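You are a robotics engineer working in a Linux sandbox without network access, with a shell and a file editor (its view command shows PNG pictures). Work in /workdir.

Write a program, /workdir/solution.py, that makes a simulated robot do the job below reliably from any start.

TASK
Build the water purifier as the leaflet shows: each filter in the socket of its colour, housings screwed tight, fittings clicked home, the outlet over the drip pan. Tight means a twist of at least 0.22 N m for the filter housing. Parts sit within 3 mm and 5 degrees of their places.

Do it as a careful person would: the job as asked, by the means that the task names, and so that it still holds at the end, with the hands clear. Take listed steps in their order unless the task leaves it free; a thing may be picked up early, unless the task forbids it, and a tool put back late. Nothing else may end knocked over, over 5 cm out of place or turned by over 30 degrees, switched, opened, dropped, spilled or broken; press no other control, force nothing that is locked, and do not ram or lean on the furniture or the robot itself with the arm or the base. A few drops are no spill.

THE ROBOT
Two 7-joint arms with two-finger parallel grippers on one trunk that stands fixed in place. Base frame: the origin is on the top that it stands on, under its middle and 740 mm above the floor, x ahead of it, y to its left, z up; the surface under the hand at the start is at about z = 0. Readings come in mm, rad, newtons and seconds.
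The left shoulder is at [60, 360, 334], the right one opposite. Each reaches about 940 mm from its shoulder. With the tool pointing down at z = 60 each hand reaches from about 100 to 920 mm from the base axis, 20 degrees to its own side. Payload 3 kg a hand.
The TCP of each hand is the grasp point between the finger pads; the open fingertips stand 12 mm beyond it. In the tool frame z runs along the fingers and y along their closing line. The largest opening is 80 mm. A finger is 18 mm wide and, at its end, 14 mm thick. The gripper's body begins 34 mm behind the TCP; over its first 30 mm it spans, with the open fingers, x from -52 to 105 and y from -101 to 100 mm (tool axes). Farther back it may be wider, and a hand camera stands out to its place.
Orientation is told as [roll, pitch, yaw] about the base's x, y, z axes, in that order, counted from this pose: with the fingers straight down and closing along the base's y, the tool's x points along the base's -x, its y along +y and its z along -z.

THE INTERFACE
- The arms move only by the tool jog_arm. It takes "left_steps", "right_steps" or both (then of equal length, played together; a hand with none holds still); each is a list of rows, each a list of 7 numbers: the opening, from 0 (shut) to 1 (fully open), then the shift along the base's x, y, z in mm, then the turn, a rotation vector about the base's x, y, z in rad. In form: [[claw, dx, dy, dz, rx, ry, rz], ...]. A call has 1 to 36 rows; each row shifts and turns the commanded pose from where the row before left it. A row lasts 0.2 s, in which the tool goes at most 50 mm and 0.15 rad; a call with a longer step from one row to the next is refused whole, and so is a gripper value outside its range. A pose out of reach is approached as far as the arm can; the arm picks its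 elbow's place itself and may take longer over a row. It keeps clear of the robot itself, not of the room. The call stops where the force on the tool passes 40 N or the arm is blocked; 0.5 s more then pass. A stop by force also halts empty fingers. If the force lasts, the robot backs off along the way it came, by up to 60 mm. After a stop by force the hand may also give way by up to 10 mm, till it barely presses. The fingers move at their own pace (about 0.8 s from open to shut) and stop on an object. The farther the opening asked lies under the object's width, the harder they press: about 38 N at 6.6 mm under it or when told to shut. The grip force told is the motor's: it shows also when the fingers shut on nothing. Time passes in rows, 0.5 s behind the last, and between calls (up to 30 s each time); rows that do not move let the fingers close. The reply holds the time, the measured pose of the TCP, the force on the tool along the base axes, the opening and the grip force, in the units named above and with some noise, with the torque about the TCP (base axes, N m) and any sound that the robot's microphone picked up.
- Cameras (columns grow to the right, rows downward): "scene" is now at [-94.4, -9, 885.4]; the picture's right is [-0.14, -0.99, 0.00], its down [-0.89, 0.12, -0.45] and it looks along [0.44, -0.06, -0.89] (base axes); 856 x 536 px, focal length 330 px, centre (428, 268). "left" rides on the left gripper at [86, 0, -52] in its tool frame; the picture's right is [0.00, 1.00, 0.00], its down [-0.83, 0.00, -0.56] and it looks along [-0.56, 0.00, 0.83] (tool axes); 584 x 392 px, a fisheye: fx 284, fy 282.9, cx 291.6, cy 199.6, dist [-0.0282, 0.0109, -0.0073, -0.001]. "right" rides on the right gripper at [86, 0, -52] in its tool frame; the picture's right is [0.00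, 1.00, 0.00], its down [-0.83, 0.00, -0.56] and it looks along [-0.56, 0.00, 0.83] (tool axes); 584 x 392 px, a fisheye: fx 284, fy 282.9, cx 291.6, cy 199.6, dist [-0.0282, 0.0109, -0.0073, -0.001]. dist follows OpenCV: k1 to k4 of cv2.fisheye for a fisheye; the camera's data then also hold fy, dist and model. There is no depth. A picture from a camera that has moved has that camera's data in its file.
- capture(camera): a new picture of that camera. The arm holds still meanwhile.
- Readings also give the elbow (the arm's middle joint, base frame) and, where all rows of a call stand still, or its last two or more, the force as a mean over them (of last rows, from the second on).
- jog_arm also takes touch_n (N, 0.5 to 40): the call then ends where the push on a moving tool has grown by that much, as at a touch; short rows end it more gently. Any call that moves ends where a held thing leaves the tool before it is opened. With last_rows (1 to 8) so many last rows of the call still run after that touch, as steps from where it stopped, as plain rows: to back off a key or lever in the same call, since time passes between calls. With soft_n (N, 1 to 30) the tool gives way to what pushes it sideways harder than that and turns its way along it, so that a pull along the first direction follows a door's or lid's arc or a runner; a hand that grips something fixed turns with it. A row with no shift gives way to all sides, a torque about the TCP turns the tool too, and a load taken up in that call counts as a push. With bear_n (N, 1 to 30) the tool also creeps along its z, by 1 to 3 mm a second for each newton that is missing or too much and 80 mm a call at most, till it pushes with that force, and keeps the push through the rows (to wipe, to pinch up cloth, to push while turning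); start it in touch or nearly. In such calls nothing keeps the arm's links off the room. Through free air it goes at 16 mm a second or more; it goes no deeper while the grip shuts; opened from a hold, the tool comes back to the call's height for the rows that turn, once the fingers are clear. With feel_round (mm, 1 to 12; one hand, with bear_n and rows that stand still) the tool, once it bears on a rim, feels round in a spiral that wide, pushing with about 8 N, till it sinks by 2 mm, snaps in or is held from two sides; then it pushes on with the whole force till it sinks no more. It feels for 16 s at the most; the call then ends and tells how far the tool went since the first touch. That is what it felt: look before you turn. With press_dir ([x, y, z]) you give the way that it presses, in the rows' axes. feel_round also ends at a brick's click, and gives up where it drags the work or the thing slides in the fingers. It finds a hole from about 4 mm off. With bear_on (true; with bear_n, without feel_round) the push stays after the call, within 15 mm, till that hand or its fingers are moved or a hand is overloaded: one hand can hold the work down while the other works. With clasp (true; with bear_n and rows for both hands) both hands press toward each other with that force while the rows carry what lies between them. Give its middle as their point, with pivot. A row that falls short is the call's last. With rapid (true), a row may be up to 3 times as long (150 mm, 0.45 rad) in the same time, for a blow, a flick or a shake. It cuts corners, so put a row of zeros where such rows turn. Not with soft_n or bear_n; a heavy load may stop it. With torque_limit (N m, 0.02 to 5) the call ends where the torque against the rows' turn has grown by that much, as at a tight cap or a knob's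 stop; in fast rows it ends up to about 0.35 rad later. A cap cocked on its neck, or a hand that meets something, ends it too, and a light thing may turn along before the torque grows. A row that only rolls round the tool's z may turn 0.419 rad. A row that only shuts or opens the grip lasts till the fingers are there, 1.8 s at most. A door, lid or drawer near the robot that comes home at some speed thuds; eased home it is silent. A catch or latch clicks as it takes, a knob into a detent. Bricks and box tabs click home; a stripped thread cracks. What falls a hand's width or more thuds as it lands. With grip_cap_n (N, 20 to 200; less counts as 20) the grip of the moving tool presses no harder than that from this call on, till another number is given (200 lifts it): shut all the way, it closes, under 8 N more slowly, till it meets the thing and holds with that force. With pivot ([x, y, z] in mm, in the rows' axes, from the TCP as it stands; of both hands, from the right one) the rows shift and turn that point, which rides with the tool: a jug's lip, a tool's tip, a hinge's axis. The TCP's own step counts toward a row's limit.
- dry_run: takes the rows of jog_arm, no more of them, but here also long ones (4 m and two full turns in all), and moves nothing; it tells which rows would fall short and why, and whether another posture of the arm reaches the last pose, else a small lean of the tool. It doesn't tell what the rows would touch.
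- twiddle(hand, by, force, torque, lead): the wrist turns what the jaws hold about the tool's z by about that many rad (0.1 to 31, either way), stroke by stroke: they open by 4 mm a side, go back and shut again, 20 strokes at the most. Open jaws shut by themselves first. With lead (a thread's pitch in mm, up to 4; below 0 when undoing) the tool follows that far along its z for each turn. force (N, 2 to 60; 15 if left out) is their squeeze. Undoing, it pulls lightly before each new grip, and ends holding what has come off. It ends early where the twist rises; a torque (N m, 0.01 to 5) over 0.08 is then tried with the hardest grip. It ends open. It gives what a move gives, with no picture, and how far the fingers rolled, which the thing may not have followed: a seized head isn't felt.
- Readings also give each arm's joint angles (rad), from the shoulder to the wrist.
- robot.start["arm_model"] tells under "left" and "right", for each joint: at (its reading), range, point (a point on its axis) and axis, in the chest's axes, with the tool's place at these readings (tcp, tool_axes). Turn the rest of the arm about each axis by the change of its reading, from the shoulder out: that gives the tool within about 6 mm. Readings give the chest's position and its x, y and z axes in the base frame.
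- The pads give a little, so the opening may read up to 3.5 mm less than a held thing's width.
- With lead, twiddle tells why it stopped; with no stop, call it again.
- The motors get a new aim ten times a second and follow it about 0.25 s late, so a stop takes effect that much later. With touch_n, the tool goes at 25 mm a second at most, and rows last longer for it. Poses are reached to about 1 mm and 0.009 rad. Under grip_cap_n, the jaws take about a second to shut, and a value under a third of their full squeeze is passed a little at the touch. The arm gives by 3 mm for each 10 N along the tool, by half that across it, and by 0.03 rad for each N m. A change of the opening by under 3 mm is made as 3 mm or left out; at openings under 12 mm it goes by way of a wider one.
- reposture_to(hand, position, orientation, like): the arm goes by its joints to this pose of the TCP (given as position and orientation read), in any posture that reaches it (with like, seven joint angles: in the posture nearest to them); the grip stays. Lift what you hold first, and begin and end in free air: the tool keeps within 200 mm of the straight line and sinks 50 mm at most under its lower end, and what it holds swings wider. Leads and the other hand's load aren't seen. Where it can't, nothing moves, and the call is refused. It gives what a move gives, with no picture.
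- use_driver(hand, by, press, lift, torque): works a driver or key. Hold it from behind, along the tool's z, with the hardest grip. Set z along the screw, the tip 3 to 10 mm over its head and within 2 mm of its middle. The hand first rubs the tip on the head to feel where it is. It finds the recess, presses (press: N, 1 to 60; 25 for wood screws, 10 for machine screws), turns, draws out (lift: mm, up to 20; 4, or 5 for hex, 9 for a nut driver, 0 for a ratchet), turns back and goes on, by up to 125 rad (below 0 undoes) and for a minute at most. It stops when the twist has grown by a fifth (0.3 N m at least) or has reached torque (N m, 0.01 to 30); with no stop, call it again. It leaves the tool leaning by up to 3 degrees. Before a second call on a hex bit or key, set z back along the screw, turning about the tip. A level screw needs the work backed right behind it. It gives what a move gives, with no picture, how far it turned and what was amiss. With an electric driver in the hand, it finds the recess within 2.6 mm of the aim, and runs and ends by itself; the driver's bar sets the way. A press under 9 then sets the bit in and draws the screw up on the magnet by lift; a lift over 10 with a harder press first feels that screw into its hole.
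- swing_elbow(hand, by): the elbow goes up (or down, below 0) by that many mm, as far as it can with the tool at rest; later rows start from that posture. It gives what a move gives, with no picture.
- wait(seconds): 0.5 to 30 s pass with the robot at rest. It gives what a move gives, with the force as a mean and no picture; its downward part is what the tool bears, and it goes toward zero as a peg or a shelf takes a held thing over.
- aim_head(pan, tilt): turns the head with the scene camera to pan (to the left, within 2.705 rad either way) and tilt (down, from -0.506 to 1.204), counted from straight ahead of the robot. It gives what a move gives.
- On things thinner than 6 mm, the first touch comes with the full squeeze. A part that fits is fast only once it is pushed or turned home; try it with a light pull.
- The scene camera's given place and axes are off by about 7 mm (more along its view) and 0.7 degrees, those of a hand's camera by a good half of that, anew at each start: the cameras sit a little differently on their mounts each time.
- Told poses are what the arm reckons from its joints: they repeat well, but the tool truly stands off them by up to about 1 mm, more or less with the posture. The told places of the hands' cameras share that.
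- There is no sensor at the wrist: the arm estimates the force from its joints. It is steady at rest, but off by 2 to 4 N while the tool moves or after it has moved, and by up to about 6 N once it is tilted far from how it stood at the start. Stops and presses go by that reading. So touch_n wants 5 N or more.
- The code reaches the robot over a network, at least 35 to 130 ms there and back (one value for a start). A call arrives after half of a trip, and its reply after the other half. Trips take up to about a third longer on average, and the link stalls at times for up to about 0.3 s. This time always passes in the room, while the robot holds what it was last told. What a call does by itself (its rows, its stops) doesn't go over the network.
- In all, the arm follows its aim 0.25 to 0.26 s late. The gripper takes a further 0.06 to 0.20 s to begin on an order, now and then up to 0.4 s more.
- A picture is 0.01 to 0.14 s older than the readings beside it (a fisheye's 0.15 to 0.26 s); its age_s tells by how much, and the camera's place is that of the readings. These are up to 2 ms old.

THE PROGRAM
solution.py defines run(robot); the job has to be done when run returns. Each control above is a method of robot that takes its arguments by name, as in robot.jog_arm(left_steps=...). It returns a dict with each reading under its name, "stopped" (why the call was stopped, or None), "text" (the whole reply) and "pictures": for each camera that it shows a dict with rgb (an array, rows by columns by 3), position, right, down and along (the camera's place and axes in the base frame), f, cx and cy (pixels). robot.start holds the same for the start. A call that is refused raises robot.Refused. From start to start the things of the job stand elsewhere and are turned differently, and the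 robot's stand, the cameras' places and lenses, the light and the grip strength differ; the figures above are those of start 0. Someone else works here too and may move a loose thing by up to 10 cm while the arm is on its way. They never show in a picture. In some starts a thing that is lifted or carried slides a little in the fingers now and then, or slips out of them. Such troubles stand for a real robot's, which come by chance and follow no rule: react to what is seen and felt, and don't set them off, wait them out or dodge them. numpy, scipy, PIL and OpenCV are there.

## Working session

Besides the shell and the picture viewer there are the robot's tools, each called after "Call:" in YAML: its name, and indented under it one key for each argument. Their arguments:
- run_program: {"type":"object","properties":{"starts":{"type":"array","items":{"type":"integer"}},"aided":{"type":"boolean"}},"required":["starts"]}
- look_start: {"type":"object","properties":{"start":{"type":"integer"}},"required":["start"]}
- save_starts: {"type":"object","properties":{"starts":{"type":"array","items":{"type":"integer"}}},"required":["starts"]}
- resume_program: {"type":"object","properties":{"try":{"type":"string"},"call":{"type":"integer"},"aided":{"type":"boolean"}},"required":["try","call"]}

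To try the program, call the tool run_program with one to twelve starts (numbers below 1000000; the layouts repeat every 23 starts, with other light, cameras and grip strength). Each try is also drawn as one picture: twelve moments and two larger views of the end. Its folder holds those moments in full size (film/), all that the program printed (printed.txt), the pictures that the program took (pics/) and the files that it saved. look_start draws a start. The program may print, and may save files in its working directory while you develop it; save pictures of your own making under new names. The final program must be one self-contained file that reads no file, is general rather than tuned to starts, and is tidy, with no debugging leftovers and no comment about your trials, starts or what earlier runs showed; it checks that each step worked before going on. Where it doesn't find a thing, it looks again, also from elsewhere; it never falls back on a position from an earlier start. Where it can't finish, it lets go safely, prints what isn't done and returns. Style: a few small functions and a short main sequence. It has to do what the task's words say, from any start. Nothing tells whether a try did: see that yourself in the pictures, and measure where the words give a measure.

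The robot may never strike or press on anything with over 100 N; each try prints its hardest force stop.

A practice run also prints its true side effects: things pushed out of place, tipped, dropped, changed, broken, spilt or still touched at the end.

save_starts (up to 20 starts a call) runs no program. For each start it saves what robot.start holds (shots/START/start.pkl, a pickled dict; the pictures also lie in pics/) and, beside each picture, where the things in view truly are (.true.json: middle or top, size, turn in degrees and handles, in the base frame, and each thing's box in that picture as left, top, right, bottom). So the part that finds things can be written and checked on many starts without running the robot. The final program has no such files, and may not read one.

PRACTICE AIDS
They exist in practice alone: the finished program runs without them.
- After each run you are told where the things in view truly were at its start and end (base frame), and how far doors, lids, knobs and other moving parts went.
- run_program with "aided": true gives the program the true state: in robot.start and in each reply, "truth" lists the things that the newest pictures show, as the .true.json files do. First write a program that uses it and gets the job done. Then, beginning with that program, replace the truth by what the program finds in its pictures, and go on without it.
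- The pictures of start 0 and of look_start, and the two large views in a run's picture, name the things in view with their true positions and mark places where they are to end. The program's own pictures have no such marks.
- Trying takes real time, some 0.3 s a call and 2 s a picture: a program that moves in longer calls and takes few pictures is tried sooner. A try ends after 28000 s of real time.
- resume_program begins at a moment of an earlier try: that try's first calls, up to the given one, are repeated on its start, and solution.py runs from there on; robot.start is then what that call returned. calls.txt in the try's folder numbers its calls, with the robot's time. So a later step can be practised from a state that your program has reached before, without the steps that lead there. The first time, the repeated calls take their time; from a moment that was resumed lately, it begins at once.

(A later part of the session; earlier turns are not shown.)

```bash
cd /workdir; cat src/60_fit.py src/70_survey.py src/75_search.py
```

```text
# ---------------------------------------------------------------- fitting shapes to pictures

FLAT = (20, 20, .15, .001, .001, .3)


class Sight:
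    """The edges of a thing that a picture should show, with nothing before them."""

    def __init__(self, view, thing, others=()):
        self.view, self.thing = view, thing
        edges = np.vstack([np.c_[solid.edges, np.full(len(solid.edges), solid.colour)] for solid in thing.shape
                           if solid.colour != WOOD])
        T = inv(view.pose) @ thing.pose
        ray = unit(inv(T)[:3, 3] - edges[:, :3])
        first, second = ((edges[:, k:k + 3] * ray).sum(1) > 0 for k in (6, 9))
        keep = np.flatnonzero((first != second) | (first & second & (edges[:, 12] > 0)))
        whole = len(keep)
        keep = keep[sample(view.open, view.pixels(apply(T, edges[None, keep, :3])), cv2.INTER_NEAREST)[0] > 0]
        framed = len(keep) / whole
        keep = keep[::len(keep) // 900 + 1]
        path = edges[keep, None, :3] + ray[keep, None] * np.geomspace(.8, 110, 28)[:, None]
        clear = distance(thing.shape, np.eye(4), path).min(1, initial=1) > -.25
        bare = clear.sum()
        if len(others) and len(keep):
            path = apply(thing.pose, edges[keep, None, :3] + ray[keep, None] * np.geomspace(3, 330, 30)[:, None])
            before = norm(path - view.pose[:3, 3], axis=-1)
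            room = Clutter(others, reach=0).room(np.concatenate([path, 0 * path[..., :1]], -1))
            clear &= ((room > 0) | (before > np.minimum.accumulate(before, 1))).all(1)
        self.edges, self.outline = edges[keep[clear]], (first != second)[keep[clear]]
        self.inside, self.clear = view.cover([thing], 1), framed * clear.sum() / max(bare, 1)
        self.support = self.seen = self.agreement = 0.

    def measure(self, width):
        """For each edge sample: how far off, in pixels, the picture has it, how surely, and how a shift moves it."""
        T, pixels = inv(self.view.pose) @ self.thing.pose, self.view.pixels
        p = apply(T, self.edges[:, :3])
        uv = pixels(p)
        slope = np.stack([pixels(p + .1 * axis) - uv for axis in np.eye(3)], -1) * 10
        along, outward = (np.einsum('nij,nj->ni', slope, v @ T[:3, :3].T)
                          for v in (self.edges[:, 3:6], self.edges[:, 6:9] + self.edges[:, 9:12]))
        across = unit(along)[:, ::-1] * (1, -1)
        across *= np.where((across * outward).sum(1) < 0, -1, 1)[:, None]
        steps = np.arange(-2 * np.ceil(2.5 * width) - 7, 2 * np.ceil(2.5 * width) + 8) / 2
        lines = uv[:, None] + steps[:, None] * across[:, None]
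        rgb = sum(sample(self.view.rgb, lines + k * unit(along)[:, None], cv2.INTER_CUBIC) for k in (-1, 0, 1)) / 3
        own = np.take_along_axis(likeness(rgb), self.edges[:, 13, None, None].astype(int), -1)[..., 0]
        inner, outer, steps = own[:, :-8], own[:, 8:], steps[4:-4]
        contrast = norm(rgb[:, 5:-3] - rgb[:, 3:-5], axis=-1)
        gate = np.where(self.outline[:, None], .05 + .3 * inner + ramp(inner - outer, 0, .5), .05 + .3 * np.maximum(inner, outer))
        peaks = np.zeros_like(contrast)
        peaks[:, 1:-1] = (contrast[:, 1:-1] >= contrast[:, :-2]) & (contrast[:, 1:-1] > contrast[:, 2:])
        strength = peaks * gate * contrast / (contrast + 12)
        i, k = np.arange(len(p)), (strength * np.exp(-.5 * (steps / width) ** 2)).argmax(1).clip(1, len(steps) - 2)
        a, b, c = (contrast[i, k + j] for j in (-1, 0, 1))
        offsets = steps[k] + np.clip(.25 * (c - a) / np.maximum(2 * b - a - c, 1e-3), -.25, .25)
        length = np.minimum(1, norm(along, axis=1))
        middle = len(steps) // 2
        rim = length * self.outline * (sample(self.inside, (uv + 3 * across)[None], cv2.INTER_NEAREST)[0] == 0)
        self.seen = rim.sum()
        sharp = (np.abs(offsets) < 1) * ramp(b, 4, 12) * inner[:, middle]
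        self.support = rim @ np.maximum(ramp((inner - outer)[:, middle], 0, .5), .7 * sharp) / (self.seen + 1e-9)
        self.agreement = (length * (np.abs(offsets) < 1) * ramp(b, 2, 8)).sum() / length.sum()
        return offsets, strength[i, k] * length, p, np.einsum('ni,nij->nj', across, slope)


def fit(sights, unknowns, widths):
    """Moves the unknowns till the edges lie on those in the pictures, searching ever more narrowly.

    An unknown is a thing, a camera or a view, with its six spreads and the frame they count in (for a thing)."""
    sights = [sight for sight in sights if len(sight.edges) > 8]
    prior = np.concatenate([spreads for _, spreads, _ in unknowns]) ** -2.
    total = np.zeros(len(prior))
    for width in widths if sights else ():
        rows = []
        for sight in sights:
            offsets, weights, p, pull = sight.measure(width)
            J = np.zeros((len(p), len(unknowns), 6))
            for k, (unknown, _, F) in enumerate(unknowns):
                if unknown is sight.thing:
                    T = inv(F) @ sight.view.pose
                    J[:, k] = np.c_[pull @ T[:3, :3].T, np.cross(apply(T, p), pull @ T[:3, :3].T)]
                elif unknown in (sight.view, sight.view.camera):
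                    J[:, k] = -np.c_[pull, np.cross(p, pull)]
            rows.append(np.c_[offsets, weights, J.reshape(len(p), -1)])
        rows, step = np.vstack(rows), np.zeros(len(prior))
        offsets, J = rows[:, 0], rows[:, 2:]
        for scale in (2, 1.2, .8, .6, .5, .5):
            weighted = J.T * rows[:, 1] / (1 + ((offsets - J @ step) / (scale * width)) ** 2) ** 2 / width ** 2
            step = np.linalg.solve(weighted @ J + np.diag(prior), weighted @ offsets - prior * total)
        total += step
        for (unknown, _, F), move in zip(unknowns, step.reshape(-1, 6)):
            if F is None:
                unknown.move(nudge(move))
            else:
                unknown.pose = F @ nudge(move) @ inv(F) @ unknown.pose


def settle(thing, views, others, spreads=FLAT, widths=(5, 4, 3, 2, 1.5, 1, 1), about=None):
    """Fits a thing's pose to the pictures; tells what share of its outline they bear out."""
    others = [other for other in others if other is not thing]
    for stage in (widths[:-3], widths[-3:]):
        sights = [Sight(view, thing, others) for view in views]
        fit(sights, [(thing, spreads, frame(thing.middle) if about is None else about)], stage)
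    thing.seen = sum(sight.seen for sight in sights)
    return sum(sight.seen * (.75 * sight.support + .25 * sight.agreement) for sight in sights) / (thing.seen + 5)


# ---------------------------------------------------------------- finding things

class Chart:
    """What colours the pictures agree on, in layers over a part of the table."""

    def __init__(self, views, known, low, high, heights=(4, 11, 18, 25.5, 44, 68, 94), cell=4.):
        self.heights, self.cell = np.array(heights, float), cell
        grid = np.meshgrid(self.heights, *(np.arange(a - 25 * cell, b + 25 * cell, cell) for a, b in zip(low, high)), indexing='ij')
        self.points = np.stack(grid[1:] + grid[:1], -1).astype(np.float32)
        points = self.points.reshape(-1, self.points.shape[2], 3)
        votes, total = np.zeros(points.shape[:2] + (8,), np.float32), np.zeros(points.shape[:2], np.float32)
        free = np.zeros_like(total)
        for view in views:
            p = apply(inv(view.pose).astype(np.float32), points)
            uv, colours = view.pixels(p), likeness(cv2.GaussianBlur(view.rgb, (0, 0), .6))
            usable = sample(view.open & ~view.cover(known), uv, cv2.INTER_NEAREST)
            seen = np.dstack([sample(np.ascontiguousarray(half), uv) for half in (colours[..., :4], colours[..., 4:])])
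            weight = usable * (400 / norm(p, axis=-1).clip(300)) ** 4
            votes += seen * weight[..., None]
            total += weight
            free = np.maximum(free, usable * seen[..., WOOD])
        votes /= total[..., None] + .02
        votes[..., WOOD] = np.where(total < .02, .5, (votes[..., WOOD] + free) / 2)
        self.votes = votes.reshape(self.points.shape[:3] + (8,))
        inner = ((self.points[0, ..., :2] > low) & (self.points[0, ..., :2] < high)).all(-1)
        bare = np.minimum(self.votes[0, ..., WOOD], 1.1 - self.votes[-1, ..., WHITE])
        self.cells = np.flatnonzero(inner & (cv2.erode(bare, np.ones((round(60 / cell),) * 2)) < .6))

    def probes(self, shape, pose, reach):
        """Points within a shape and round it, with the colours that they should have and their weights."""
        span = np.arange(-reach, reach, self.cell / 2)
        points = np.stack(np.meshgrid(span, span, np.r_[1.5, self.heights], indexing='ij'), -1)
        gaps = np.array([solid.distance(apply(inv(pose), points)) for solid in shape])
        gap, colour = gaps.min(0), np.array([solid.colour for solid in shape])[gaps.argmin(0)]
        around = (gap.min(2, keepdims=True) > self.cell) & (gap < 2.5 * self.cell) & (points[..., 2] > 2)
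        groups = [(gap < .5) & (colour == c) & (points[..., 2] > 2) for c in np.unique(colour) if c != WOOD]
        groups = [(points[g], colour[g]) for g in groups if g.any()] + [(points[around], colour[around] * WOOD)]
        picks = [np.random.default_rng(0).permutation(len(c))[:70] for _, c in groups]
        shares = np.array([len(c) for _, c in groups[:-1]]) ** .3
        weights = np.concatenate([np.full(len(k), w / len(k)) for k, w in zip(picks, [*shares / shares.sum(), 1])])
        return *(np.concatenate([group[i][k] for group, k in zip(groups, picks)]) for i in (0, 1)), weights

    def matches(self, shape, pose, reach, yaws, count):
        """The poses on the table that fit a shape best, with their scores; pose has it resting about the origin."""
        points, colours, weights = self.probes(shape, pose, reach)
        _, rows, columns, _ = self.votes.shape
        layers = np.abs(points[:, 2:] - self.heights).argmin(1) * rows * columns
        scores = []
        for yaw in yaws:
            steps = np.round(points @ rot(2, yaw)[:2].T / self.cell).astype(int) @ (columns, 1)
            scores.append(self.votes.take(self.cells[:, None] * 8 + (layers + steps) * 8 + colours, mode='clip') @ weights - 1)
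        scores, places, found = np.array(scores), self.points[0].reshape(-1, 3)[self.cells] * (1, 1, 0), []
        while len(found) < count and scores.size and scores.max() > .1:
            i, k = np.unravel_index(scores.argmax(), scores.shape)
            found.append((scores[i, k], frame(places[k], rot(2, yaws[i])) @ pose))
            scores[np.ix_(np.cos(yaws - yaws[i]) > .5, norm(places - places[k], axis=1) < 25)] = 0
        return found


def upright(pose):
    return pose[2, 2] > .9


def centred(kind, rest):
    return shift(*-apply(rest, kind.middle[None])[0, :2]) @ rest


def candidates(chart, kind, rest, count):
    pose, turns = centred(kind, rest), len(kind.alike) if upright(rest) else 1
    reach = norm(apply(pose, kind.balls[:, :3])[:, :2], axis=1).max()
    return chart.matches(kind.shape, pose, reach + 12, np.arange(0, 2 * np.pi / turns, 7 / reach if turns < 3 else 7), count)


def overlaps(thing, others):
    balls = carry(thing.pose, thing.kind.balls) * (1, 1, 1, 0)
    return any(distance(other.shape, other.pose, balls[:, :3]).min() < -2 or other.kind and norm(other.middle - thing.middle) < 24
               for other in others if norm(other.middle - thing.middle) < 350)


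def nearest_views(views, point, count):
    """The views that show a point best: from close by, well within the picture and not behind the robot."""
    def flaw(view):
        spots = point + 25 * np.r_[np.eye(3)[:2], -np.eye(3)[:2], np.zeros((1, 3))]
        shown = sample(view.open, view.project(spots)[None], cv2.INTER_NEAREST).mean()
        return norm(view.pose[:3, 3] - point) / (shown + .01)
    return sorted(views, key=flaw)[:count]


def recognise(views, known, lost, low, high):
    """Gives the lost parts the poses at which the pictures show such parts, where they do."""
    chart, known = Chart(views, known, low, high), list(known)
    for kind in PLAINEST_FIRST:
        wanted, offers = [part for part in lost if part.kind is kind], []
        for rest in kind.rests if wanted else ():
            matches = [(score, Thing(kind.shape, pose, 0, kind)) for score, pose in candidates(chart, kind, rest, 16)]
            for score, guess in [match for match in matches if not overlaps(match[1], known)][:2 * len(wanted) + 2]:
                if sum(merit > score + .9 for merit, _, _ in offers) < len(wanted):
                    support = settle(guess, nearest_views(views, guess.middle, 3), known, widths=(3, 2, 2, 1.5, 1, 1))
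                    offers.append((score + support, support, guess))
        for merit, support, guess in sorted(offers, key=lambda offer: -offer[0]):
            taken = wanted and support > .5 and not overlaps(guess, known)
            OFFERS.append((guess, merit - support, support, bool(taken)))
            if taken:
                known.append(wanted.pop())
                known[-1].pose = guess.pose


# ---------------------------------------------------------------- looking round

TABLE = np.array([850, 1400])


def find_table(view):
    """The middle of the table top, where a rectangle of its size covers the most wood."""
    x, y = np.meshgrid(np.arange(-250, 1000, 5.), np.arange(-1400, 1400, 5.), indexing='ij')
    uv = view.project(np.stack([x, y, 0 * x], -1))
    r, g, b = np.moveaxis(sample(view.rgb, uv), -1, 0)
    votes = sample(view.open, uv, cv2.INTER_NEAREST) * (((r > 1.3 * g) & (g > 1.2 * b)) - .3)
    score = cv2.boxFilter(votes, -1, TABLE[::-1] // 5, borderType=cv2.BORDER_CONSTANT)
    best = score > score.max() - .002
    return np.array([x[best].mean(), y[best].mean(), 0])


def walls(middle):
    """Bounds behind the table and at both its ends."""
    x, y = TABLE / 2
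    shape = [box(WHITE, low, high, step=5000) for low, high in (
        ((x + 20, -2000, -700), (x + 300, 2000, 1500)), ((-1500, y + 20, -700), (1500, y + 300, 1500)),
        ((-1500, -y - 400, -700), (1500, -y - 150, 1500)))]
    return Thing(shape, frame(middle), 15)


def look_from(cell, tools, sides=MIRROR):
    """Takes a hand to the easiest of these poses, the other one out of its way, and takes a picture."""
    choices = []
    for arm in cell.arms:
        if arm.side in sides:
            costs, q = rate(arm.side, arm.clutter(), tools, arm.in_hand(), hover=0)
            costs += .15 * ((q - arm.joints) ** 2).sum(1)
            choices.append((costs.min(), q[costs.argmin()], arm))
    cost, q, arm = min(choices, key=lambda choice: choice[0])
    if np.isfinite(cost):
        cell.use(arm, q)
        return cell.look(arm.side)


@contextlib.contextmanager
def unknown_space(cell, shape):
    """Keeps the arms out of a space in which unseen things may stand."""
    cell.bounds.append(thing := Thing(shape, np.eye(4), 10))
    try:
        yield
    finally:
        cell.bounds.remove(thing)


def unknown_table(cell):
    return unknown_space(cell, [box(WOOD, (-100, -1200, 0), (900, 1200, 110), step=5000),
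                                box(WOOD, (560, -1200, 0), (900, 1200, 290), step=5000)])


def get_ready(cell):
    """Parks the arms and finds the table."""
    for arm in cell.arms:
        x, y, z = arm.tool[:3, 3]
        arm.jog(shift(min(0, 560 - x), 0, max(0, 450 - z)) @ arm.tool, step=40)
    with unknown_table(cell):
        for arm in cell.arms:
            arm.travel(PARKED)
    cell.call('aim_head', pan=0, tilt=1.15)
    cell.middle = find_table(cell.look('scene'))
    cell.bounds.append(walls(cell.middle))


def survey(cell, scatter=0):
    """Pictures of the whole table from above; with scatter, from other places each time."""
    views, random = [], np.random.default_rng()
    for k, y in enumerate(np.linspace(-560, 560, 5)):
        for x in (-190, 130)[::(-1) ** k]:
            spot = cell.middle + (x, y, 0) + random.uniform(-scatter, scatter, 3) * (1, 1, 0)
            views.append(look_from(cell, viewpoints(spot, 440, [0, .2, -.2]), ['left' if spot[1] > 0 else 'right']))
    return [view for view in views if view]


def base_matches(cell, views, yaws, count):
    chart = Chart(views, cell.fixtures, cell.middle[:2] - TABLE / 2, cell.middle[:2] + TABLE / 2, (20, 38, 56), 8.)
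    return chart.matches(BASE, np.eye(4), 215, yaws, count)


def find_base(cell, views):
    matches = base_matches(cell, views, np.arange(0, 2 * np.pi, .05), 1)
    if not matches or matches[0][0] < .45:
        raise Trouble('the purifier base is not to be seen')
    cell.move_base(matches[0][1])


def circle_base(cell):
    """Pictures of the base from several sides, with either hand."""
    views = []
    for arm in sorted(cell.arms, key=lambda arm: -norm(arm.joints - PARKED)):
        for k, spins in enumerate(np.array([[8, 7, 6, 5], [2, 3, 1, 4], [22, 21, 23, 20], [16, 17, 18, 19]])):
            tools = viewpoints(cell.base.middle + (0, 0, TOP), (270, 230)[k % 2], (0, .25, .5))
            views.append(look_from(cell, tools.reshape(24, -1, 4, 4)[spins].reshape(-1, 4, 4), [arm.side]))
    return [view for view in views if view]


def calibrate(cell, views):
    """Fits the base's pose and the hand cameras' seats on their mounts to pictures of the base."""
    base = cell.base
    for widths, slack in (((7, 6, 5, 4, 3), .01), ((3, 2, 2, 1.5), .1), ((1.5, 1, 1), .1)):
        unknowns = [(base, (20, 20, .1, .0005, .0005, .1), frame(base.middle))]
        unknowns += [(cell.cameras[side], (4, 4, 6, .008, .008, .008), None) for side in MIRROR]
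        unknowns += [(view, np.repeat([slack, slack / 1000], 3), None) for view in views]
        fit(sights := [Sight(view, base, cell.fixtures) for view in views], unknowns, widths)
    log('base', p6(cell.base.pose), [p6(cell.cameras[side].mount) for side in MIRROR], np.round([sight.support for sight in sights], 2))
    if np.percentile([sight.support for sight in sights], 25) < .4:
        raise Trouble('the pictures do not agree on the place of the base')


def find_leaflet(cell, views):
    chart = Chart(views, cell.things(), cell.middle[:2] + (0, -400), cell.middle[:2] + (380, 400), (6, 20), 10.)
    matches = chart.matches(LEAFLET, np.eye(4), 250, np.arange(-.5, .5, .03) - QUARTER, 6)
    guesses = [Thing(LEAFLET, pose, 6) for _, pose in matches]
    support = [settle(guess, nearest_views(views, guess.middle, 4), cell.things(), widths=(10, 8, 6, 4, 3, 2, 1.5))
               for guess in guesses]
    log('leaflet', np.round(support, 2))
    if max(support, default=0) < .4:
        raise Trouble('the leaflet is not to be seen')
    cell.leaflet.pose = guesses[np.argmax(support)].pose


def filter_seats(cell, views):
    """For each filter, the seat of the socket that has its colour."""
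    rims = (cell.base.pose @ np.array(SEATS)[:, None] @ ALL_ROUND @ shift(20.8, 0, RIM - TOP))[..., :3, 3]
    looks = sum((likeness(sample(view.rgb, view.project(rims))) * sample(view.open, view.project(rims))[..., None]).mean(1)
                for view in views)
    colours = [colour for _, colour in SOCKETS.values()]
    log('sockets', (looks[:, colours] / len(views)).round(2).tolist())
    return [SEATS[k] for k in max(itertools.permutations(range(4)), key=lambda order: looks[order, colours].sum())]


def take_stock(cell, scatter):
    """Finds the base, the leaflet and the parts; returns the seats of the filters."""
    cell.base.pose = cell.leaflet.pose = None
    for camera in cell.cameras.values():
        camera.mount = np.eye(4)
    with unknown_table(cell):
        views = survey(cell, scatter)
        find_base(cell, views)
        close = circle_base(cell)
    calibrate(cell, close + nearest_views(views, cell.base.middle, 6))
    find_leaflet(cell, views + close)
    recognise(views + close, cell.things(), cell.parts, cell.middle[:2] - TABLE / 2 + 20, cell.middle[:2] + TABLE / 2 - 20)
    save(cell, 'survey.pkl')
    return filter_seats(cell, close)


def look_round(cell):
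    """Takes stock of the table, again from other places if need be; returns the seats of the filters."""
    get_ready(cell)
    for scatter in (0, 60):
        with contextlib.suppress(Trouble):
            return take_stock(cell, scatter)
    return take_stock(cell, 60)


# ---------------------------------------------------------------- looking again

WIDE = (8, 6, 4, 3, 2, 1.5, 1)


def look_at(cell, point, count=3):
    """Pictures of a place from several sides."""
    tools = viewpoints(point, 300, (0, .25, .5)).reshape(count, -1, 4, 4)
    return [view for view in (look_from(cell, group) for group in tools) if view]


def has_left(cell, part, views):
    """Whether pictures that show a part's place well fail to show the part there."""
    sights = [Sight(view, part, cell.things(part)) for view in views]
    shown = [sight.view for sight in sights if sight.clear > .6]
    if not shown:
        return False
    guess = Thing(part.shape, part.pose, 0, part.kind)
    support = settle(guess, shown, cell.things(part), widths=(3, 2, 1.5, 1, 1))
    if support < .55: log('    left?', part.kind.name, part.middle, '%.2f' % support, [round(s.clear, 2) for s in sights], off(cell, part))
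    return support < .35 or norm(guess.middle - part.middle) > 8


def search(cell, spot):
    """Finds the loose parts that have left their places: first round a spot, then all over the table."""
    low, high = cell.middle[:2] - TABLE / 2 + 20, cell.middle[:2] + TABLE / 2 - 20
    for reach in (190, 2000):
        with unknown_space(cell, [lathe(WOOD, [(min(reach, 140), 0), (min(reach, 140), 105)], frame(spot))]):
            views = look_at(cell, spot) if reach < 200 else survey(cell, 60)
        for part in cell.loose():
            if part.pose is not None and norm(part.middle - spot) < reach and has_left(cell, part, views):
                part.pose = None
        lost = [part for part in cell.parts if part.pose is None]
        if lost:
            recognise(views, cell.things(), lost, np.maximum(low, spot[:2] - reach), np.minimum(high, spot[:2] + reach))
        log('  search', reach, [(part.kind.name, None if part.pose is None else p6(part.pose).round()) for part in lost])
        if all(part.pose is not None for part in lost):
            return


def sight_base(cell, views, pose):
    """The base as pictures show it near a pose, and what share of its outline they bear out."""
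    guess = Thing(BASE, pose, 0)
    others = [Thing(part.shape, pose @ inv(cell.base.pose) @ part.pose, 2) for part in cell.parts if part.seat is not None]
    others += cell.fixtures + [part for part in cell.loose() if part.pose is not None]
    return guess, settle(guess, views, others, (6, 6, .15, .001, .001, .03), WIDE)


def refind_base(cell):
    """Measures the base's pose anew, since it may slide or be moved; returns the pictures."""
    views, before = look_at(cell, cell.base.middle + (0, 0, TOP)), cell.base.pose
    guess, support = sight_base(cell, views, before)
    if support < .5:
        yaws = np.arctan2(before[1, 0], before[0, 0]) + np.arange(-.8, .8, .04)
        poses = [before] + [pose for _, pose in base_matches(cell, views, yaws, 4)]
        guess, support = max((sight_base(cell, views, pose) for pose in poses), key=lambda pair: pair[1])
    log('    refind base %.2f' % support, p6(inv(before) @ guess.pose))
    if support < .4:
        raise Trouble('the purifier base is not to be seen')
    cell.move_base(guess.pose)
    log('    ', base_off(cell, 0))
    return views


def base_stays(cell, views):
    guess, support = sight_base(cell, views, cell.base.pose)
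    corners = np.array([(-150, 0, TOP), (150, 0, TOP)])
    log('    base %.2f' % support, p6(inv(cell.base.pose) @ guess.pose)[[0, 1, 5]], base_off(cell, 0))
    return support > .5 and norm(apply(guess.pose, corners) - apply(cell.base.pose, corners), axis=1).max() < 1.6
```

```bash
cd /workdir; cat src/80_choose.py src/85_handle.py src/88_seat.py src/90_build.py
```

```text
# ---------------------------------------------------------------- choosing grasps

DETOUR = 9


class Holds:
    """For each arm and grasp, the cheapest of several poses at which to hold a part, with its cost and posture.

    Askew, the wide open hand comes down at an angle to the part, which the fingers then turn into line."""

    def __init__(self, cell, kind, poses, things, hover=HOVER, play=PLAY, askew=False):
        self.hover, self.openings = hover, np.minimum(80, kind.widths + play)
        poses = poses[:, None] + 0 * kind.grasps
        if askew:
            pivots = frame((poses @ kind.grasps)[..., :3, 3])
            poses = np.concatenate([pivots @ turn(2, angle) @ inv(pivots) @ poses for angle in (-.5, -.3, .3, .5)])
        tools = (poses @ kind.grasps).reshape(-1, 4, 4)
        hands = np.tile([hand_balls(opening) for opening in self.openings], (len(poses), 1, 1))
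        costs, q = zip(*(rate(arm.side, arm.clutter(things), tools, hands, hover) for arm in cell.arms))
        costs = np.reshape(costs + 2 * (1 + tools[:, 2, 2]) + 3 * askew, (2, len(poses), -1))
        best, grasps = costs.argmin(1), np.arange(len(kind.grasps))
        self.costs, self.poses = costs.min(1), poses[best, grasps]
        self.q = np.reshape(q, (2, len(poses), -1, 7))[[[0], [1]], best, grasps]


def pickups(cell, part, extra=()):
    """The holds for taking a part up from where it rests; in a tight spot, with more poses, a shorter way and less play."""
    kind, things = part.kind, [*cell.things(part), Thing(part.shape, part.pose, 1), *extra]
    finer = turn(2, np.arange(72) * np.pi / 36) if len(kind.alike) > 2 else kind.alike
    ways, found = [(kind.alike, HOVER), (finer, 45, 9)], []
    for turns, *way in ways + [(kind.alike, 45, 80, True)] * (kind is not JUMPER and not upright(part.pose)):
        found.append(Holds(cell, kind, part.pose @ turns, things, *way))
        for hold in part.failed:
            found[-1].costs[hold] += 3
        if found[-1].costs.min() < DETOUR:
            break
    return min(found, key=lambda holds: holds.costs.min())


def towers(cell):
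    """The housings as they will stand on the base."""
    return [Thing(HOUSING.shape, cell.base.pose @ seat @ shift(z=8), 2) for seat in SEATS]


def free_spots(cell, part, count=4):
    """Places on the table with much room round them."""
    spots = np.array([*itertools.product(range(220, 561, 20), cell.middle[1] + np.arange(-600, 601, 20), [15.])])
    room = np.min([distance(thing.shape, thing.pose, spots) for thing in cell.things(part) + cell.bounds[1:]], 0)
    merit = np.where(room > 45, np.minimum(room, 150) - norm(spots[:, :2] - (380, 0), axis=1) / 12, -np.inf)
    found = []
    while len(found) < count and np.isfinite(merit.max()):
        found.append(spots[merit.argmax()] * (1, 1, 0))
        merit[norm(spots - found[-1], axis=1) < 150] = -np.inf
    return found


def stopovers(cell, part):
    """Where a part can be set down for a new grasp: the holds for setting it down and for taking it up again."""
    kind, things, found = part.kind, cell.things(part) + towers(cell), []
    for spot, rest in itertools.product(free_spots(cell, part), kind.rests):
        for yaw in ALL_ROUND[:24 // len(kind.alike) if upright(rest) else 24:3]:
            poses = frame(spot) @ yaw @ centred(kind, rest) @ kind.alike
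            if Clutter(things).room(carry(poses[0], kind.balls)).min() > 3.9:
                up = down = Holds(cell, kind, poses, things)
                if upright(rest) and len(kind.leans) > 1:
                    down = Holds(cell, kind, (poses[:, None] @ kind.leans).reshape(-1, 4, 4), things)
                down.costs += 0 if upright(rest) else 1
                found.append((down, up))
    return found


def choose(cell, part, start, home=None):
    """Given the costs of the holds at its start: the hold for a part, and the holds at home or at a stopover."""
    onward = home.costs if home else np.zeros_like(start)
    goals, ways = [home], onward[None]
    if np.isfinite(start).any() and not (home and (start + onward).min() < DETOUR):
        stops = stopovers(cell, part)
        goals += [down for down, _ in stops]
        for _ in range(2):
            ways = np.array([onward] + [down.costs + DETOUR + (up.costs + ways.min(0)).min() for down, up in stops])
    total = start + ways
    total[0] += 0 if home else np.inf
    log('  plan', part.kind.name, 'direct %.1f best %.1f' % (total[0].min(), total.min()))
    if np.isinf(total.min()):
        raise Blocked(f'no way to move the {part.kind.name}', part)
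    goal, *hold = np.unravel_index(total.argmin(), total.shape)
    return tuple(hold), goals[goal]


# ---------------------------------------------------------------- handling parts

def hover_over(arm, tool, q, height):
    arm.cell.use(arm, follow(arm.side, q, shift(z=height) @ tool)[0])


def check_neighbours(cell, view, point, *but):
    for part in cell.loose():
        if part in cell.things(*but) and norm(part.middle - point) < 200 and has_left(cell, part, [view]):
            part.pose = None
            raise Trouble(f'the {part.kind.name} has been moved')


def sight_part(cell, part, view):
    """Measures a part's pose anew from close by; tells how that differs from the pose that was planned for."""
    before, reverse = part.pose, frame(part.middle) @ HALF_TURN[1] @ frame(-part.middle)
    guesses = [Thing(part.shape, pose, 0, part.kind) for pose in [before] + [reverse @ before] * (not upright(before))]
    support = [settle(guess, [view], cell.things(part), widths=WIDE) - .08 * k for k, guess in enumerate(guesses)]
    if max(support) > .4:
        part.pose = guesses[np.argmax(support)].pose
    log('  sight', part.kind.name, np.round(support, 2), (part.pose - before)[:3, 3], off(cell, part))
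    if max(support) <= .4 or norm(part.pose[:3, 3] - before[:3, 3]) > 8:
        raise Trouble(f'the {part.kind.name} is not where it was')
    return part.pose @ inv(before)


def take(cell, part, hold, start):
    """Looks at a part from above, grips it and lifts it; returns the arm."""
    arm, kind = cell.arms[hold[0]], part.kind
    grasp, width = kind.grasps[hold[1]], kind.widths[hold[1]]
    log('  take', kind.name, arm.side, 't%.0f' % cell.reading['time'], 'grasp', hold[1], 'w', width, 'lean %.0f' % np.degrees(np.arccos(-(start.poses[hold] @ grasp)[2, 2])), 'hover', start.hover, 'open', start.openings[hold[1]])
    part.failed.append(hold)
    arm.grip(start.openings[hold[1]])
    hover_over(arm, start.poses[hold] @ grasp, start.q[hold], start.hover)
    view = cell.look(arm.side)
    pose = sight_part(cell, part, view) @ start.poses[hold]
    check_neighbours(cell, view, part.middle, part)
    arm.reach(shift(z=min(start.hover, 27 + part.middle[2] * 2 - (pose @ grasp)[2, 3])) @ pose @ grasp)
    arm.go(pose @ grasp, touch_n=8)
    arm.grip(0, grip_cap_n=kind.squeeze)
    log('    gap', arm.gap, arm.read('finger_force'), p6(inv(pose @ grasp) @ arm.tool))
    if not max(width - 4, 1) < arm.gap < width + 2.5:
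        raise Trouble(f'the fingers did not close on the {kind.name}')
    arm.load, arm.held, arm.hold = part, inv(arm.tool) @ pose, hold
    arm.jog(shift(z=start.hover) @ arm.tool, step=25)
    part.failed.clear()
    return arm


def watch_load(arm, view):
    """Follows a load that has slid in the fingers, as far as the picture tells that from its blur."""
    part = arm.load
    part.pose = arm.tool @ arm.held
    guess = Thing(part.shape, part.pose, 0, part.kind)
    support = settle(guess, [view], [], (4, .3, 4, .012, .1, .05), (10, 7, 5, 3, 2, 1.5, 1), arm.tool)
    change = inv(part.pose) @ guess.pose
    change = np.r_[change[:3, 3], rotvec(change)]
    plain = np.abs(change) > np.r_[part.kind.blur * np.array([1, 1, 2]), .09, .09, .03]
    log('    held %.2f' % support, p6(nudge(change)), plain * 1, 'fit', off(arm.cell, guess), 'pick', off(arm.cell, part))
    if support > .35:
        arm.held = arm.held @ nudge(change * plain)


def withdraw(arm):
    """Takes the hand off its work by the way that leaves most room."""
    back, up = -arm.tool[:3, 2], np.array([0, 0, 1.])
    ways = np.array([60 * up, 45 * up + 25 * back, 20 * up + 50 * back, 60 * back])
    paths = frame(ways[:, None] * np.linspace(.1, 1, 10)[:, None]) @ arm.tool
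    room = arm.clutter(now=True).room(carry(paths, hand_balls(arm.gap))).min(-1)
    reached = follow(arm.side, np.tile(arm.joints, (len(ways), 1)), paths[:, -1])[1]
    arm.jog(paths[np.argmax(np.minimum(room, 1.5).sum(1) + 5 * reached + ways[:, 2] / 200), -1], step=15)


def let_go(arm, pose):
    """Opens the fingers, leaving the load at a pose, and withdraws."""
    part, arm.load, part.pose = arm.load, None, pose
    arm.grip(min(80, part.kind.widths[arm.hold[1]] + PLAY))
    withdraw(arm)


def lower(arm, goal, step=3):
    """Lowers the load toward a pose till it touches, and a little farther if it does not."""
    arm.jog(shift(z=-6) @ goal @ inv(arm.held), step=step, touch_n=6)


def set_down(arm, stop):
    """Sets the load down at a stopover and looks where it has come to rest."""
    cell, part, goal = arm.cell, arm.load, stop.poses[arm.hold]
    hover_over(arm, goal @ inv(arm.held), stop.q[arm.hold], stop.hover)
    arm.reach(shift(z=25) @ goal @ inv(arm.held))
    view = cell.look(arm.side)
    watch_load(arm, view)
    check_neighbours(cell, view, goal[:3, 3])
    arm.go(shift(z=15) @ goal @ inv(arm.held))
    lower(arm, goal)
    say(arm, 'down', goal)
    let_go(arm, frame(goal[:3, 3], rot(2, np.arctan2(goal[1, 0], goal[0, 0]))) if upright(goal) else goal)
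    sight_part(cell, part, cell.look(arm.side))


def shelve(cell, part):
    """Moves a part to a free spot."""
    start = pickups(cell, part)
    hold, stop = choose(cell, part, start.costs)
    set_down(take(cell, part, hold, start), stop)


# ---------------------------------------------------------------- putting parts in

TIGHT = .55
TAPS = frame(1.4 * ALL_ROUND[[0, 12, 4, 16, 8, 20], :3, 0])


def height(arm, goal):
    return (arm.tool @ arm.held - goal)[2, 3]


def drop_on(arm, goal, slack):
    """Lowers a gasket round its socket till the fingertips meet the rim."""
    lower(arm, goal, 2)
    say(arm, 'touch', goal)


def tap(arm, goal):
    lower(arm, goal)
    say(arm, 'touch', goal)
    arm.press(9)
    say(arm, 'bear', goal)


def slide_in(arm, goal, slack):
    """Lowers a part into its seat; where it stops on a rim, tries a little to each side and then feels round."""
    tap(arm, goal)
    for aside in [*TAPS, np.eye(4)]:
        if height(arm, goal) > slack:
            arm.go(shift(z=height(arm, goal) + 4) @ aside @ goal @ inv(arm.held))
            tap(arm, aside @ goal)
    if height(arm, goal) > slack:
        arm.press(10, feel_round=4)
        say(arm, 'feel', goal)
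        arm.press(9)
        say(arm, 'bear', goal)
    if not -9 < height(arm, goal) < slack + 1.5:
        raise Trouble(f'the {arm.load.kind.name} does not go into its seat')


def push_in(arm, goal, slack):
    """Pushes a filter into its socket till it sinks no more."""
    slide_in(arm, goal, slack)
    for force in (18, 22, 22, 25, 25):
        before = height(arm, goal)
        arm.press(force)
        say(arm, 'push', goal)
        if force > 18 and before - height(arm, goal) < .5:
            break
    if height(arm, goal) > slack / 2:
        raise Trouble(f'the {arm.load.kind.name} does not go home')


def click_in(arm, goal, slack):
    """Pushes a fitting onto its pegs, harder and harder, till it is heard to click."""
    arm.cell.heard = ''
    slide_in(arm, goal, slack)
    arm.grip(0, grip_cap_n=200)
    for push in (lambda: arm.press(22), lambda: arm.press(28), lambda: arm.press(30, feel_round=2),
                 lambda: arm.jog(shift(z=-4) @ arm.tool, step=.5)):
        if 'snap' not in arm.cell.heard:
            push()
            say(arm, 'push', goal)
    if 'snap' not in arm.cell.heard:
        raise Trouble(f'the {arm.load.kind.name} does not click')


def screw_tight(cell, step):
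    """Grips a housing's cap from above and turns it down its thread till the twist rises."""
    housing = step.part
    tools = housing.pose @ ALL_ROUND @ grasp(0, 0, 94)
    rated = [rate(arm.side, arm.clutter(cell.things(housing)), tools, hand_balls(72), 45) for arm in cell.arms]
    side = np.argmin([np.minimum(costs, 5).mean() + .2 * (arm is not cell.active) for arm, (costs, _) in zip(cell.arms, rated)])
    arm, (costs, q) = cell.arms[side], rated[side]
    if np.isinf(costs.min()):
        raise Blocked('no hand can reach the cap of the housing', housing)
    k = np.argmin(costs + .5 * (q[:, 6] + .8) ** 2)
    log('  screw', arm.side, '%.1f' % costs[k], q[k])
    arm.grip(72, grip_cap_n=200)
    hover_over(arm, tools[k], q[k], 45)
    arm.reach(shift(z=25) @ tools[k])
    arm.go(tools[k], touch_n=8)
    for _ in range(3):
        reply = cell.call('twiddle', hand=arm.side, by=10, force=30, torque=TIGHT, lead=4)
        step.rolled += float(re.search(r'fingers rolled: (\S+)', reply['text'])[1])
        step.tight = step.rolled > 14 and 'twist' in (reply['stopped'] or '')
        housing.seat = step.seat @ shift(z=step.stop * max(0, 1 - step.rolled / 15))
        housing.pose = cell.base.pose @ housing.seat
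        log('    rolled %.1f' % step.rolled, 't%.0f' % reply['time'], (arm.tool - tools[k])[:3, 3])
        if step.tight or step.rolled > 19:
            break
    arm.jog(shift(z=50) @ arm.tool)
    if not step.tight:
        raise Trouble('the housing does not screw tight')


def sight_seat(arm, view, goal):
    """Corrects a pose on the base by where the picture shows the sockets and pegs round it."""
    cell, near = arm.cell, goal[:3, 3]
    whole, support = sight_base(cell, [view], cell.base.pose)
    log('    whole %.2f n%d' % (support, whole.seen), (whole.pose @ inv(cell.base.pose) @ goal - goal)[:2, 3], base_off(cell, near))
    if whole.seen > 20 and (support < .33 or norm(whole.pose @ inv(cell.base.pose) @ goal - goal) > 6):
        raise Trouble('the base has been moved')
    shape = [solid for solid in BASE[1:] if norm((cell.base.pose @ solid.at)[:3, 3] - near) < 125]
    guesses = [Thing(shape, shift(*start) @ cell.base.pose, 0) for start in ((0, 0), (3, 0), (-3, 0), (0, 3), (0, -3))]
    support = [settle(guess, [view], cell.things(cell.base) + [arm.load], (3, 3, .3, .001, .001, .005),
                      (12, 9, 6, 4, 3, 2, 1.5, 1), frame(near)) for guess in guesses]
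    seen = guesses[np.argmax(support)].pose @ inv(cell.base.pose) @ goal
    log('    close %.2f' % max(support), (seen - goal)[:3, 3])
    return seen if max(support) > .4 and norm((seen - goal)[:3, 3]) < 3 else goal


def sits(cell, part, views):
    """Whether pictures show a part in its seat. A gasket that hangs on the socket's rim is given that pose."""
    guess, others = Thing(part.shape, cell.base.pose @ part.seat, 0, part.kind), cell.things(part)
    support = settle(guess, views, others, (1.5, 1.5, 1, .02, .02, .02), (4, 3, 2, 1.5, 1, 1))
    log('    sits %.2f' % support, p6(inv(cell.base.pose @ part.seat) @ guess.pose))
    part.pose = cell.base.pose @ part.seat
    if part.kind is not GASKET:
        return support > .33
    hung = [Thing(part.shape, part.pose @ T @ shift(3.5, 0, 16.5) @ turn(1, .42), 0, GASKET) for T in ALL_ROUND[::3]]
    hangs = [settle(guess, views, others, (2, 2, 2, .1, .1, .1), (7, 5, 4, 3, 2, 1.5, 1)) for guess in hung]
    log('    hangs %.2f' % max(hangs))
    if max(hangs) > max(.45, support + .1):
        part.pose = hung[np.argmax(hangs)].pose
        return False
    return support > .45


# ---------------------------------------------------------------- building

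class Step:
    """A part's seat on the base and how it is put in. Counted up from the seat: entry is where the part meets the
    base, stop where the hand lets go of it, and slack how much higher it may seem to be once it has gone in."""

    def __init__(self, name, kind, seat, put_in, entry, stop=0., slack=5.):
        self.name, self.kind, self.seat, self.put_in = name, kind, seat, put_in
        self.entry, self.stop, self.slack = entry, stop, slack
        self.part, self.rolled, self.tight = None, 0., kind is not HOUSING


def leaflet_steps(sockets):
    """The steps in the leaflet's order, given the seat of each filter."""
    return ([Step(f'gasket {k}', GASKET, seat, drop_on, 22, 20.5) for k, seat in enumerate(SEATS, 1)]
            + [Step(kind.name, kind, seat, push_in, 22, slack=14) for kind, seat in zip(FILTERS, sockets)]
            + [Step(f'housing {k}', HOUSING, seat @ shift(z=8), slide_in, 88, 10, 2.5) for k, seat in enumerate(SEATS, 1)]
            + [Step(f'jumper {k}', JUMPER, seat, click_in, 9) for k, seat in enumerate(JUMPER_SEATS, 1)]
            + [Step('gauge', GAUGE, GAUGE_SEAT, click_in, 9), Step('knob', KNOB, KNOB_SEAT, click_in, 9),
               Step('drip pan', PAN, PAN_SEAT, slide_in, 5, slack=2), Step('drip grid', GRID, PAN_SEAT @ shift(z=4), slide_in, 14, 3),
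               Step('outlet', OUTLET, OUTLET_SEAT @ turn(2, -.018), click_in, 9)])


def make_room(cell, step):
    """Before a tall part goes in, moves the parts away that it would wall in."""
    for part in cell.loose() if step.kind in (*FILTERS, HOUSING) else ():
        if part in cell.things() and part.kind not in FILTERS and norm(part.middle - (cell.base.pose @ step.seat)[:3, 3]) < 220:
            if pickups(cell, part, towers(cell)).costs.min() > pickups(cell, part).costs.min() + 2.5:
                log('  walled in', part.kind.name, part.middle)
                shelve(cell, part)


def fetch(cell, step):
    """Brings a part over its seat, by way of stopovers where it needs a new grasp; returns the arm and the pose."""
    kind, parts = step.kind, [part for part in cell.loose(step.kind) if part.pose is not None]
    parts = [part for part in parts if part.pose[2, 3] > TOP] or parts
    if not parts:
        raise Trouble(f'no {kind.name} is to be seen')
    for _ in range(4):
        seats = cell.base.pose @ step.seat @ shift(z=step.stop) @ kind.alike
        home = Holds(cell, kind, seats, cell.things(*parts[:len(parts) == 1]), step.entry - step.stop + 45)
        part, start = min(((part, pickups(cell, part)) for part in parts),
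                          key=lambda pair: min((pair[1].costs + home.costs).min(), pair[1].costs.min() + 2 * DETOUR))
        hold, goal = choose(cell, part, start.costs, home)
        arm, parts = take(cell, part, hold, start), [part]
        if goal is home:
            hover_over(arm, home.poses[hold] @ inv(arm.held), home.q[hold], home.hover)
            return arm, home.poses[hold]
        set_down(arm, goal)
    raise Trouble(f'no good grasp of the {kind.name}')


def place(cell, step):
    """Fetches a part, lines it up with its seat by a picture of both, and puts it in."""
    arm, goal = fetch(cell, step)
    over = shift(z=step.entry - step.stop)
    arm.reach(shift(z=12) @ over @ goal @ inv(arm.held))
    view = cell.look(arm.side)
    watch_load(arm, view)
    goal = sight_seat(arm, view, goal)
    arm.go(shift(z=5) @ over @ goal @ inv(arm.held))
    step.put_in(arm, goal, step.slack)
    step.part, arm.load.seat = arm.load, step.seat @ shift(z=0 if step.tight else step.stop)
    step.part.doubt = 2
    let_go(arm, cell.base.pose @ step.part.seat)


def confirm(cell, step):
    """Looks whether the part sits and the base has stayed: from where the hand is, and if need be from all round."""
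    part, views = step.part, [cell.look(cell.active.side)]
    if not (base_stays(cell, views) and sits(cell, part, views) or sits(cell, part, refind_base(cell))):
        part.seat, step.part = None, None
        raise Trouble(f'the {part.kind.name} does not sit in its place')
    truth_at(cell, part.seat, 12)


def install(cell, step):
    if step.part is None:
        make_room(cell, step)
        place(cell, step)
    if not step.tight:
        screw_tight(cell, step)
    confirm(cell, step)


def unblock(cell, part):
    """Moves the neighbour that is most in the way of a part."""
    def hindrance(other):
        pose, other.pose = other.pose, None
        cost, other.pose = pickups(cell, part).costs.min(), pose
        return cost
    near = [other for other in cell.loose() if other in cell.things(part) and norm(other.middle - part.middle) < 260]
    near = [other for other in near if np.isfinite(pickups(cell, other).costs).any()]
    if near:
        shelve(cell, min(near, key=lambda other: (hindrance(other), norm(other.middle - part.middle))))


def free_hand(arm):
    """Takes a hand off its work, and sets down what it holds."""
    if not arm.load:
        arm.grip(min(80, max(arm.opening, arm.gap + PLAY)))
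        return withdraw(arm)
    arm.jog(shift(z=max(30, 130 - (arm.tool @ arm.held)[2, 3] + 30 * (arm.load.kind is HOUSING))) @ arm.tool)
    start = np.full((2, len(arm.load.kind.grasps)), np.inf)
    start[arm.hold] = 0
    set_down(arm, choose(arm.cell, arm.load, start)[1])


def recover(cell, trouble):
    if isinstance(trouble, Blocked) and not cell.active.load:
        return unblock(cell, trouble.part)
    spot = cell.active.tool[:3, 3] * (1, 1, 0)
    free_hand(cell.active)
    refind_base(cell)
    search(cell, spot)


def carry_out(cell, step):
    """Does a step; after trouble it gets its bearings and tries again, several times."""
    trouble = None
    for _ in range(9):
        try:
            if trouble:
                recover(cell, trouble)
            log('STEP', step.name, 't%.0f' % cell.reading['time'])
            return install(cell, step)
        except Trouble as caught:
            trouble = caught
            log('!!', caught, 't%.0f' % cell.reading['time'])
    raise trouble


def give_up(arm):
    """Empties a hand: at a free spot if it can, else by lowering its load till that rests."""
    with contextlib.suppress(Trouble):
        free_hand(arm)
    if arm.load:
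        with contextlib.suppress(Trouble):
            arm.jog(shift(z=-arm.tool[2, 3]) @ arm.tool, touch_n=6)
            let_go(arm, arm.tool @ arm.held)


def run(robot):
    cell, steps = Cell(robot), leaflet_steps(SEATS)
    try:
        steps = leaflet_steps(look_round(cell))
        if any(part.pose is None for part in cell.parts):
            search(cell, cell.base.middle)
        while steps:
            carry_out(cell, steps[0])
            save(cell)
            steps.pop(0)
    except (Trouble, robot.Refused) as trouble:
        print(f'Stopped because {trouble}. Not done: {", ".join(step.name for step in steps)}.')
        give_up(cell.active)
    for arm in cell.arms:
        with contextlib.suppress(Trouble):
            arm.travel(PARKED)
```

```bash
cd /workdir; cat lg.sh; for s in 5 34 39 29 27 43; do echo == $s; ./lg.sh runs/025_start$s 200 | grep -B4 '!! the .* did not get' | cut -c1-220; done
```

```text
#!/bin/bash
# compact log view
grep -v "^refused\|  plan " $1/log.txt | sed -E 's/  +/ /g; s/\[ /[/g; s/ \]/]/g; s/stopped in row [0-9]+ \([a-z]+ hand\): the force on the tool changed.*/TOUCH/; s/ M \[[^]]*\]//; s/ None \[\]//; s/([0-9]\.[0-9])[0-9]/\1/g' | cut -c1-${2:-170}
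== 5
 truth gasket [-0.4 1.2 3.8] yaw 43.0 tilt 0 [40.0, 48.0]
STEP membrane filter t313
 take membrane filter right t313 grasp 3 w 34 lean 40 hover 90 open 49
 sight membrane filter [0.6] [-1.4 -0.0 0.0] err [-2.8 0.1 0.1]
!! the right hand did not get to its place t326
--
 search 190 []
STEP membrane filter t402
 take membrane filter right t402 grasp 3 w 34 lean 40 hover 90 open 49
 sight membrane filter [0.5] [0.1 0.2 0.0] err [-2.7 0.4 0.1]
!! the right hand did not get to its place t412
--
 whole 0.7 n20 [-0.8 1.6] true [-0.2 0.8] 0.1
 close 0.3 [2.9 1.5 0.]
 touch t1650 [-0.8 0.3 11.0 0.2 0.1 -0.0] F [-1.6 1.1 0.2] gap 8.8 TOUCH
 bear t1652 [-1.2 0.7 11.0 0.1 0.2 -0.0] F [-2.1 1.1 7.3] gap 8.8
!! the right hand did not get to its place t1653
== 34
 touch t601 [-1.1 0.7 6.3 -0.0 0.2 -0.0] F [-1.7 2. 1.6] gap 57.5 TOUCH
 bear t603 [-0.1 0.7 6.1 0.1 0.0 0.0] F [-2.9 -1. 8.8] gap 57.5 None ['stops so far: 1, the hardest at 40 N']
 touch t605 [-0.3 -0.1 6.4 -0.3 0.2 0.0] F [-0.4 2.8 0.9] gap 57.5 TOUCH
 bear t606 [-0.1 -0.4 6.3 -0.3 0.1 0.0] F [-1.4 0.1 8.7] gap 57.5 None ['stops so far: 1, the hardest at 40 N']
!! the right hand did not get to its place t607
--
 touch t1321 [0.1 0.7 9.7 -0.1 0.0 0.4] F [2.2 1.6 1.1] gap 57.1 TOUCH
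 bear t1323 [0.4 0.7 9.8 -0.1 -0.1 0.0] F [1.2 0.8 10.] gap 57.1 None ['stops so far: 1, the hardest at 40 N']
 touch t1325 [-0.2 -0.9 10.3 0.3 -0.1 0.4] F [3. 5.1 1.4] gap 57.1 TOUCH
 bear t1326 [0.0 -1.3 9.7 0.1 -0.0 0.0] F [3.7 3.3 7.7] gap 57.1 None ['stops so far: 1, the hardest at 40 N']
!! the right hand did not get to its place t1327
--
 touch t1530 [0.5 0.1 7.2 0.0 0.0 -0.0] F [1.9 7.9 0.7] gap 56.1 TOUCH
 bear t1531 [0.7 -0.1 5.9 -0.2 -0.3 0.1] F [1.9 8.1 9.2] gap 56.1 None ['stops so far: 1, the hardest at 40 N']
 touch t1533 [0.5 1.0 6.5 0.0 -0.2 0.1] F [-0.6 10.1 -0.4] gap 56.1 TOUCH
 bear t1535 [0.6 1.0 6.0 -0.2 -0.2 -0.1] F [-1. 8.8 9.6] gap 56.1 None ['stops so far: 1, the hardest at 40 N']
!! the right hand did not get to its place t1536
== 39
 touch t1586 [-0.8 -0.4 10.7 0.3 0.2 -0.1] F [0.1 -0.5 0.] gap 8.7 TOUCH
 bear t1587 [-0.0 -0.1 10.6 0.1 0.1 -0.1] F [-1.5 0.5 10.] gap 8.7
 touch t1589 [-0.9 0.1 10.9 0.1 0.1 -0.1] F [0. 0.5 1.2] gap 8.7 TOUCH
 bear t1591 [0.0 0.6 10.8 0.3 -0.1 0.3] F [-0.4 0.8 6.9] gap 8.7
!! the left hand did not get to its place t1591
== 29
== 27
== 43
```

```bash
cd /workdir; ls runs/025_start5 | grep -v '^p[0-9]' ; awk '$0 ~ / 32[0-9]\.| 41[0-3]\./' runs/025_start5/calls.txt | cut -c1-400 | head -30
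```

```text
calls.txt
film
film.png
log.txt
pics
printed.txt
solution.py
state.pkl
survey.pkl
206 320.3 s reposture_to
207 322.7 s reposture_to
208 325.0 s reposture_to
209 326.1 s wait
210 326.2 s capture
211 327.6 s jog_arm
212 329.3 s jog_arm
257 410.8 s reposture_to
258 411.9 s wait
259 412.0 s capture
260 413.2 s jog_arm
```

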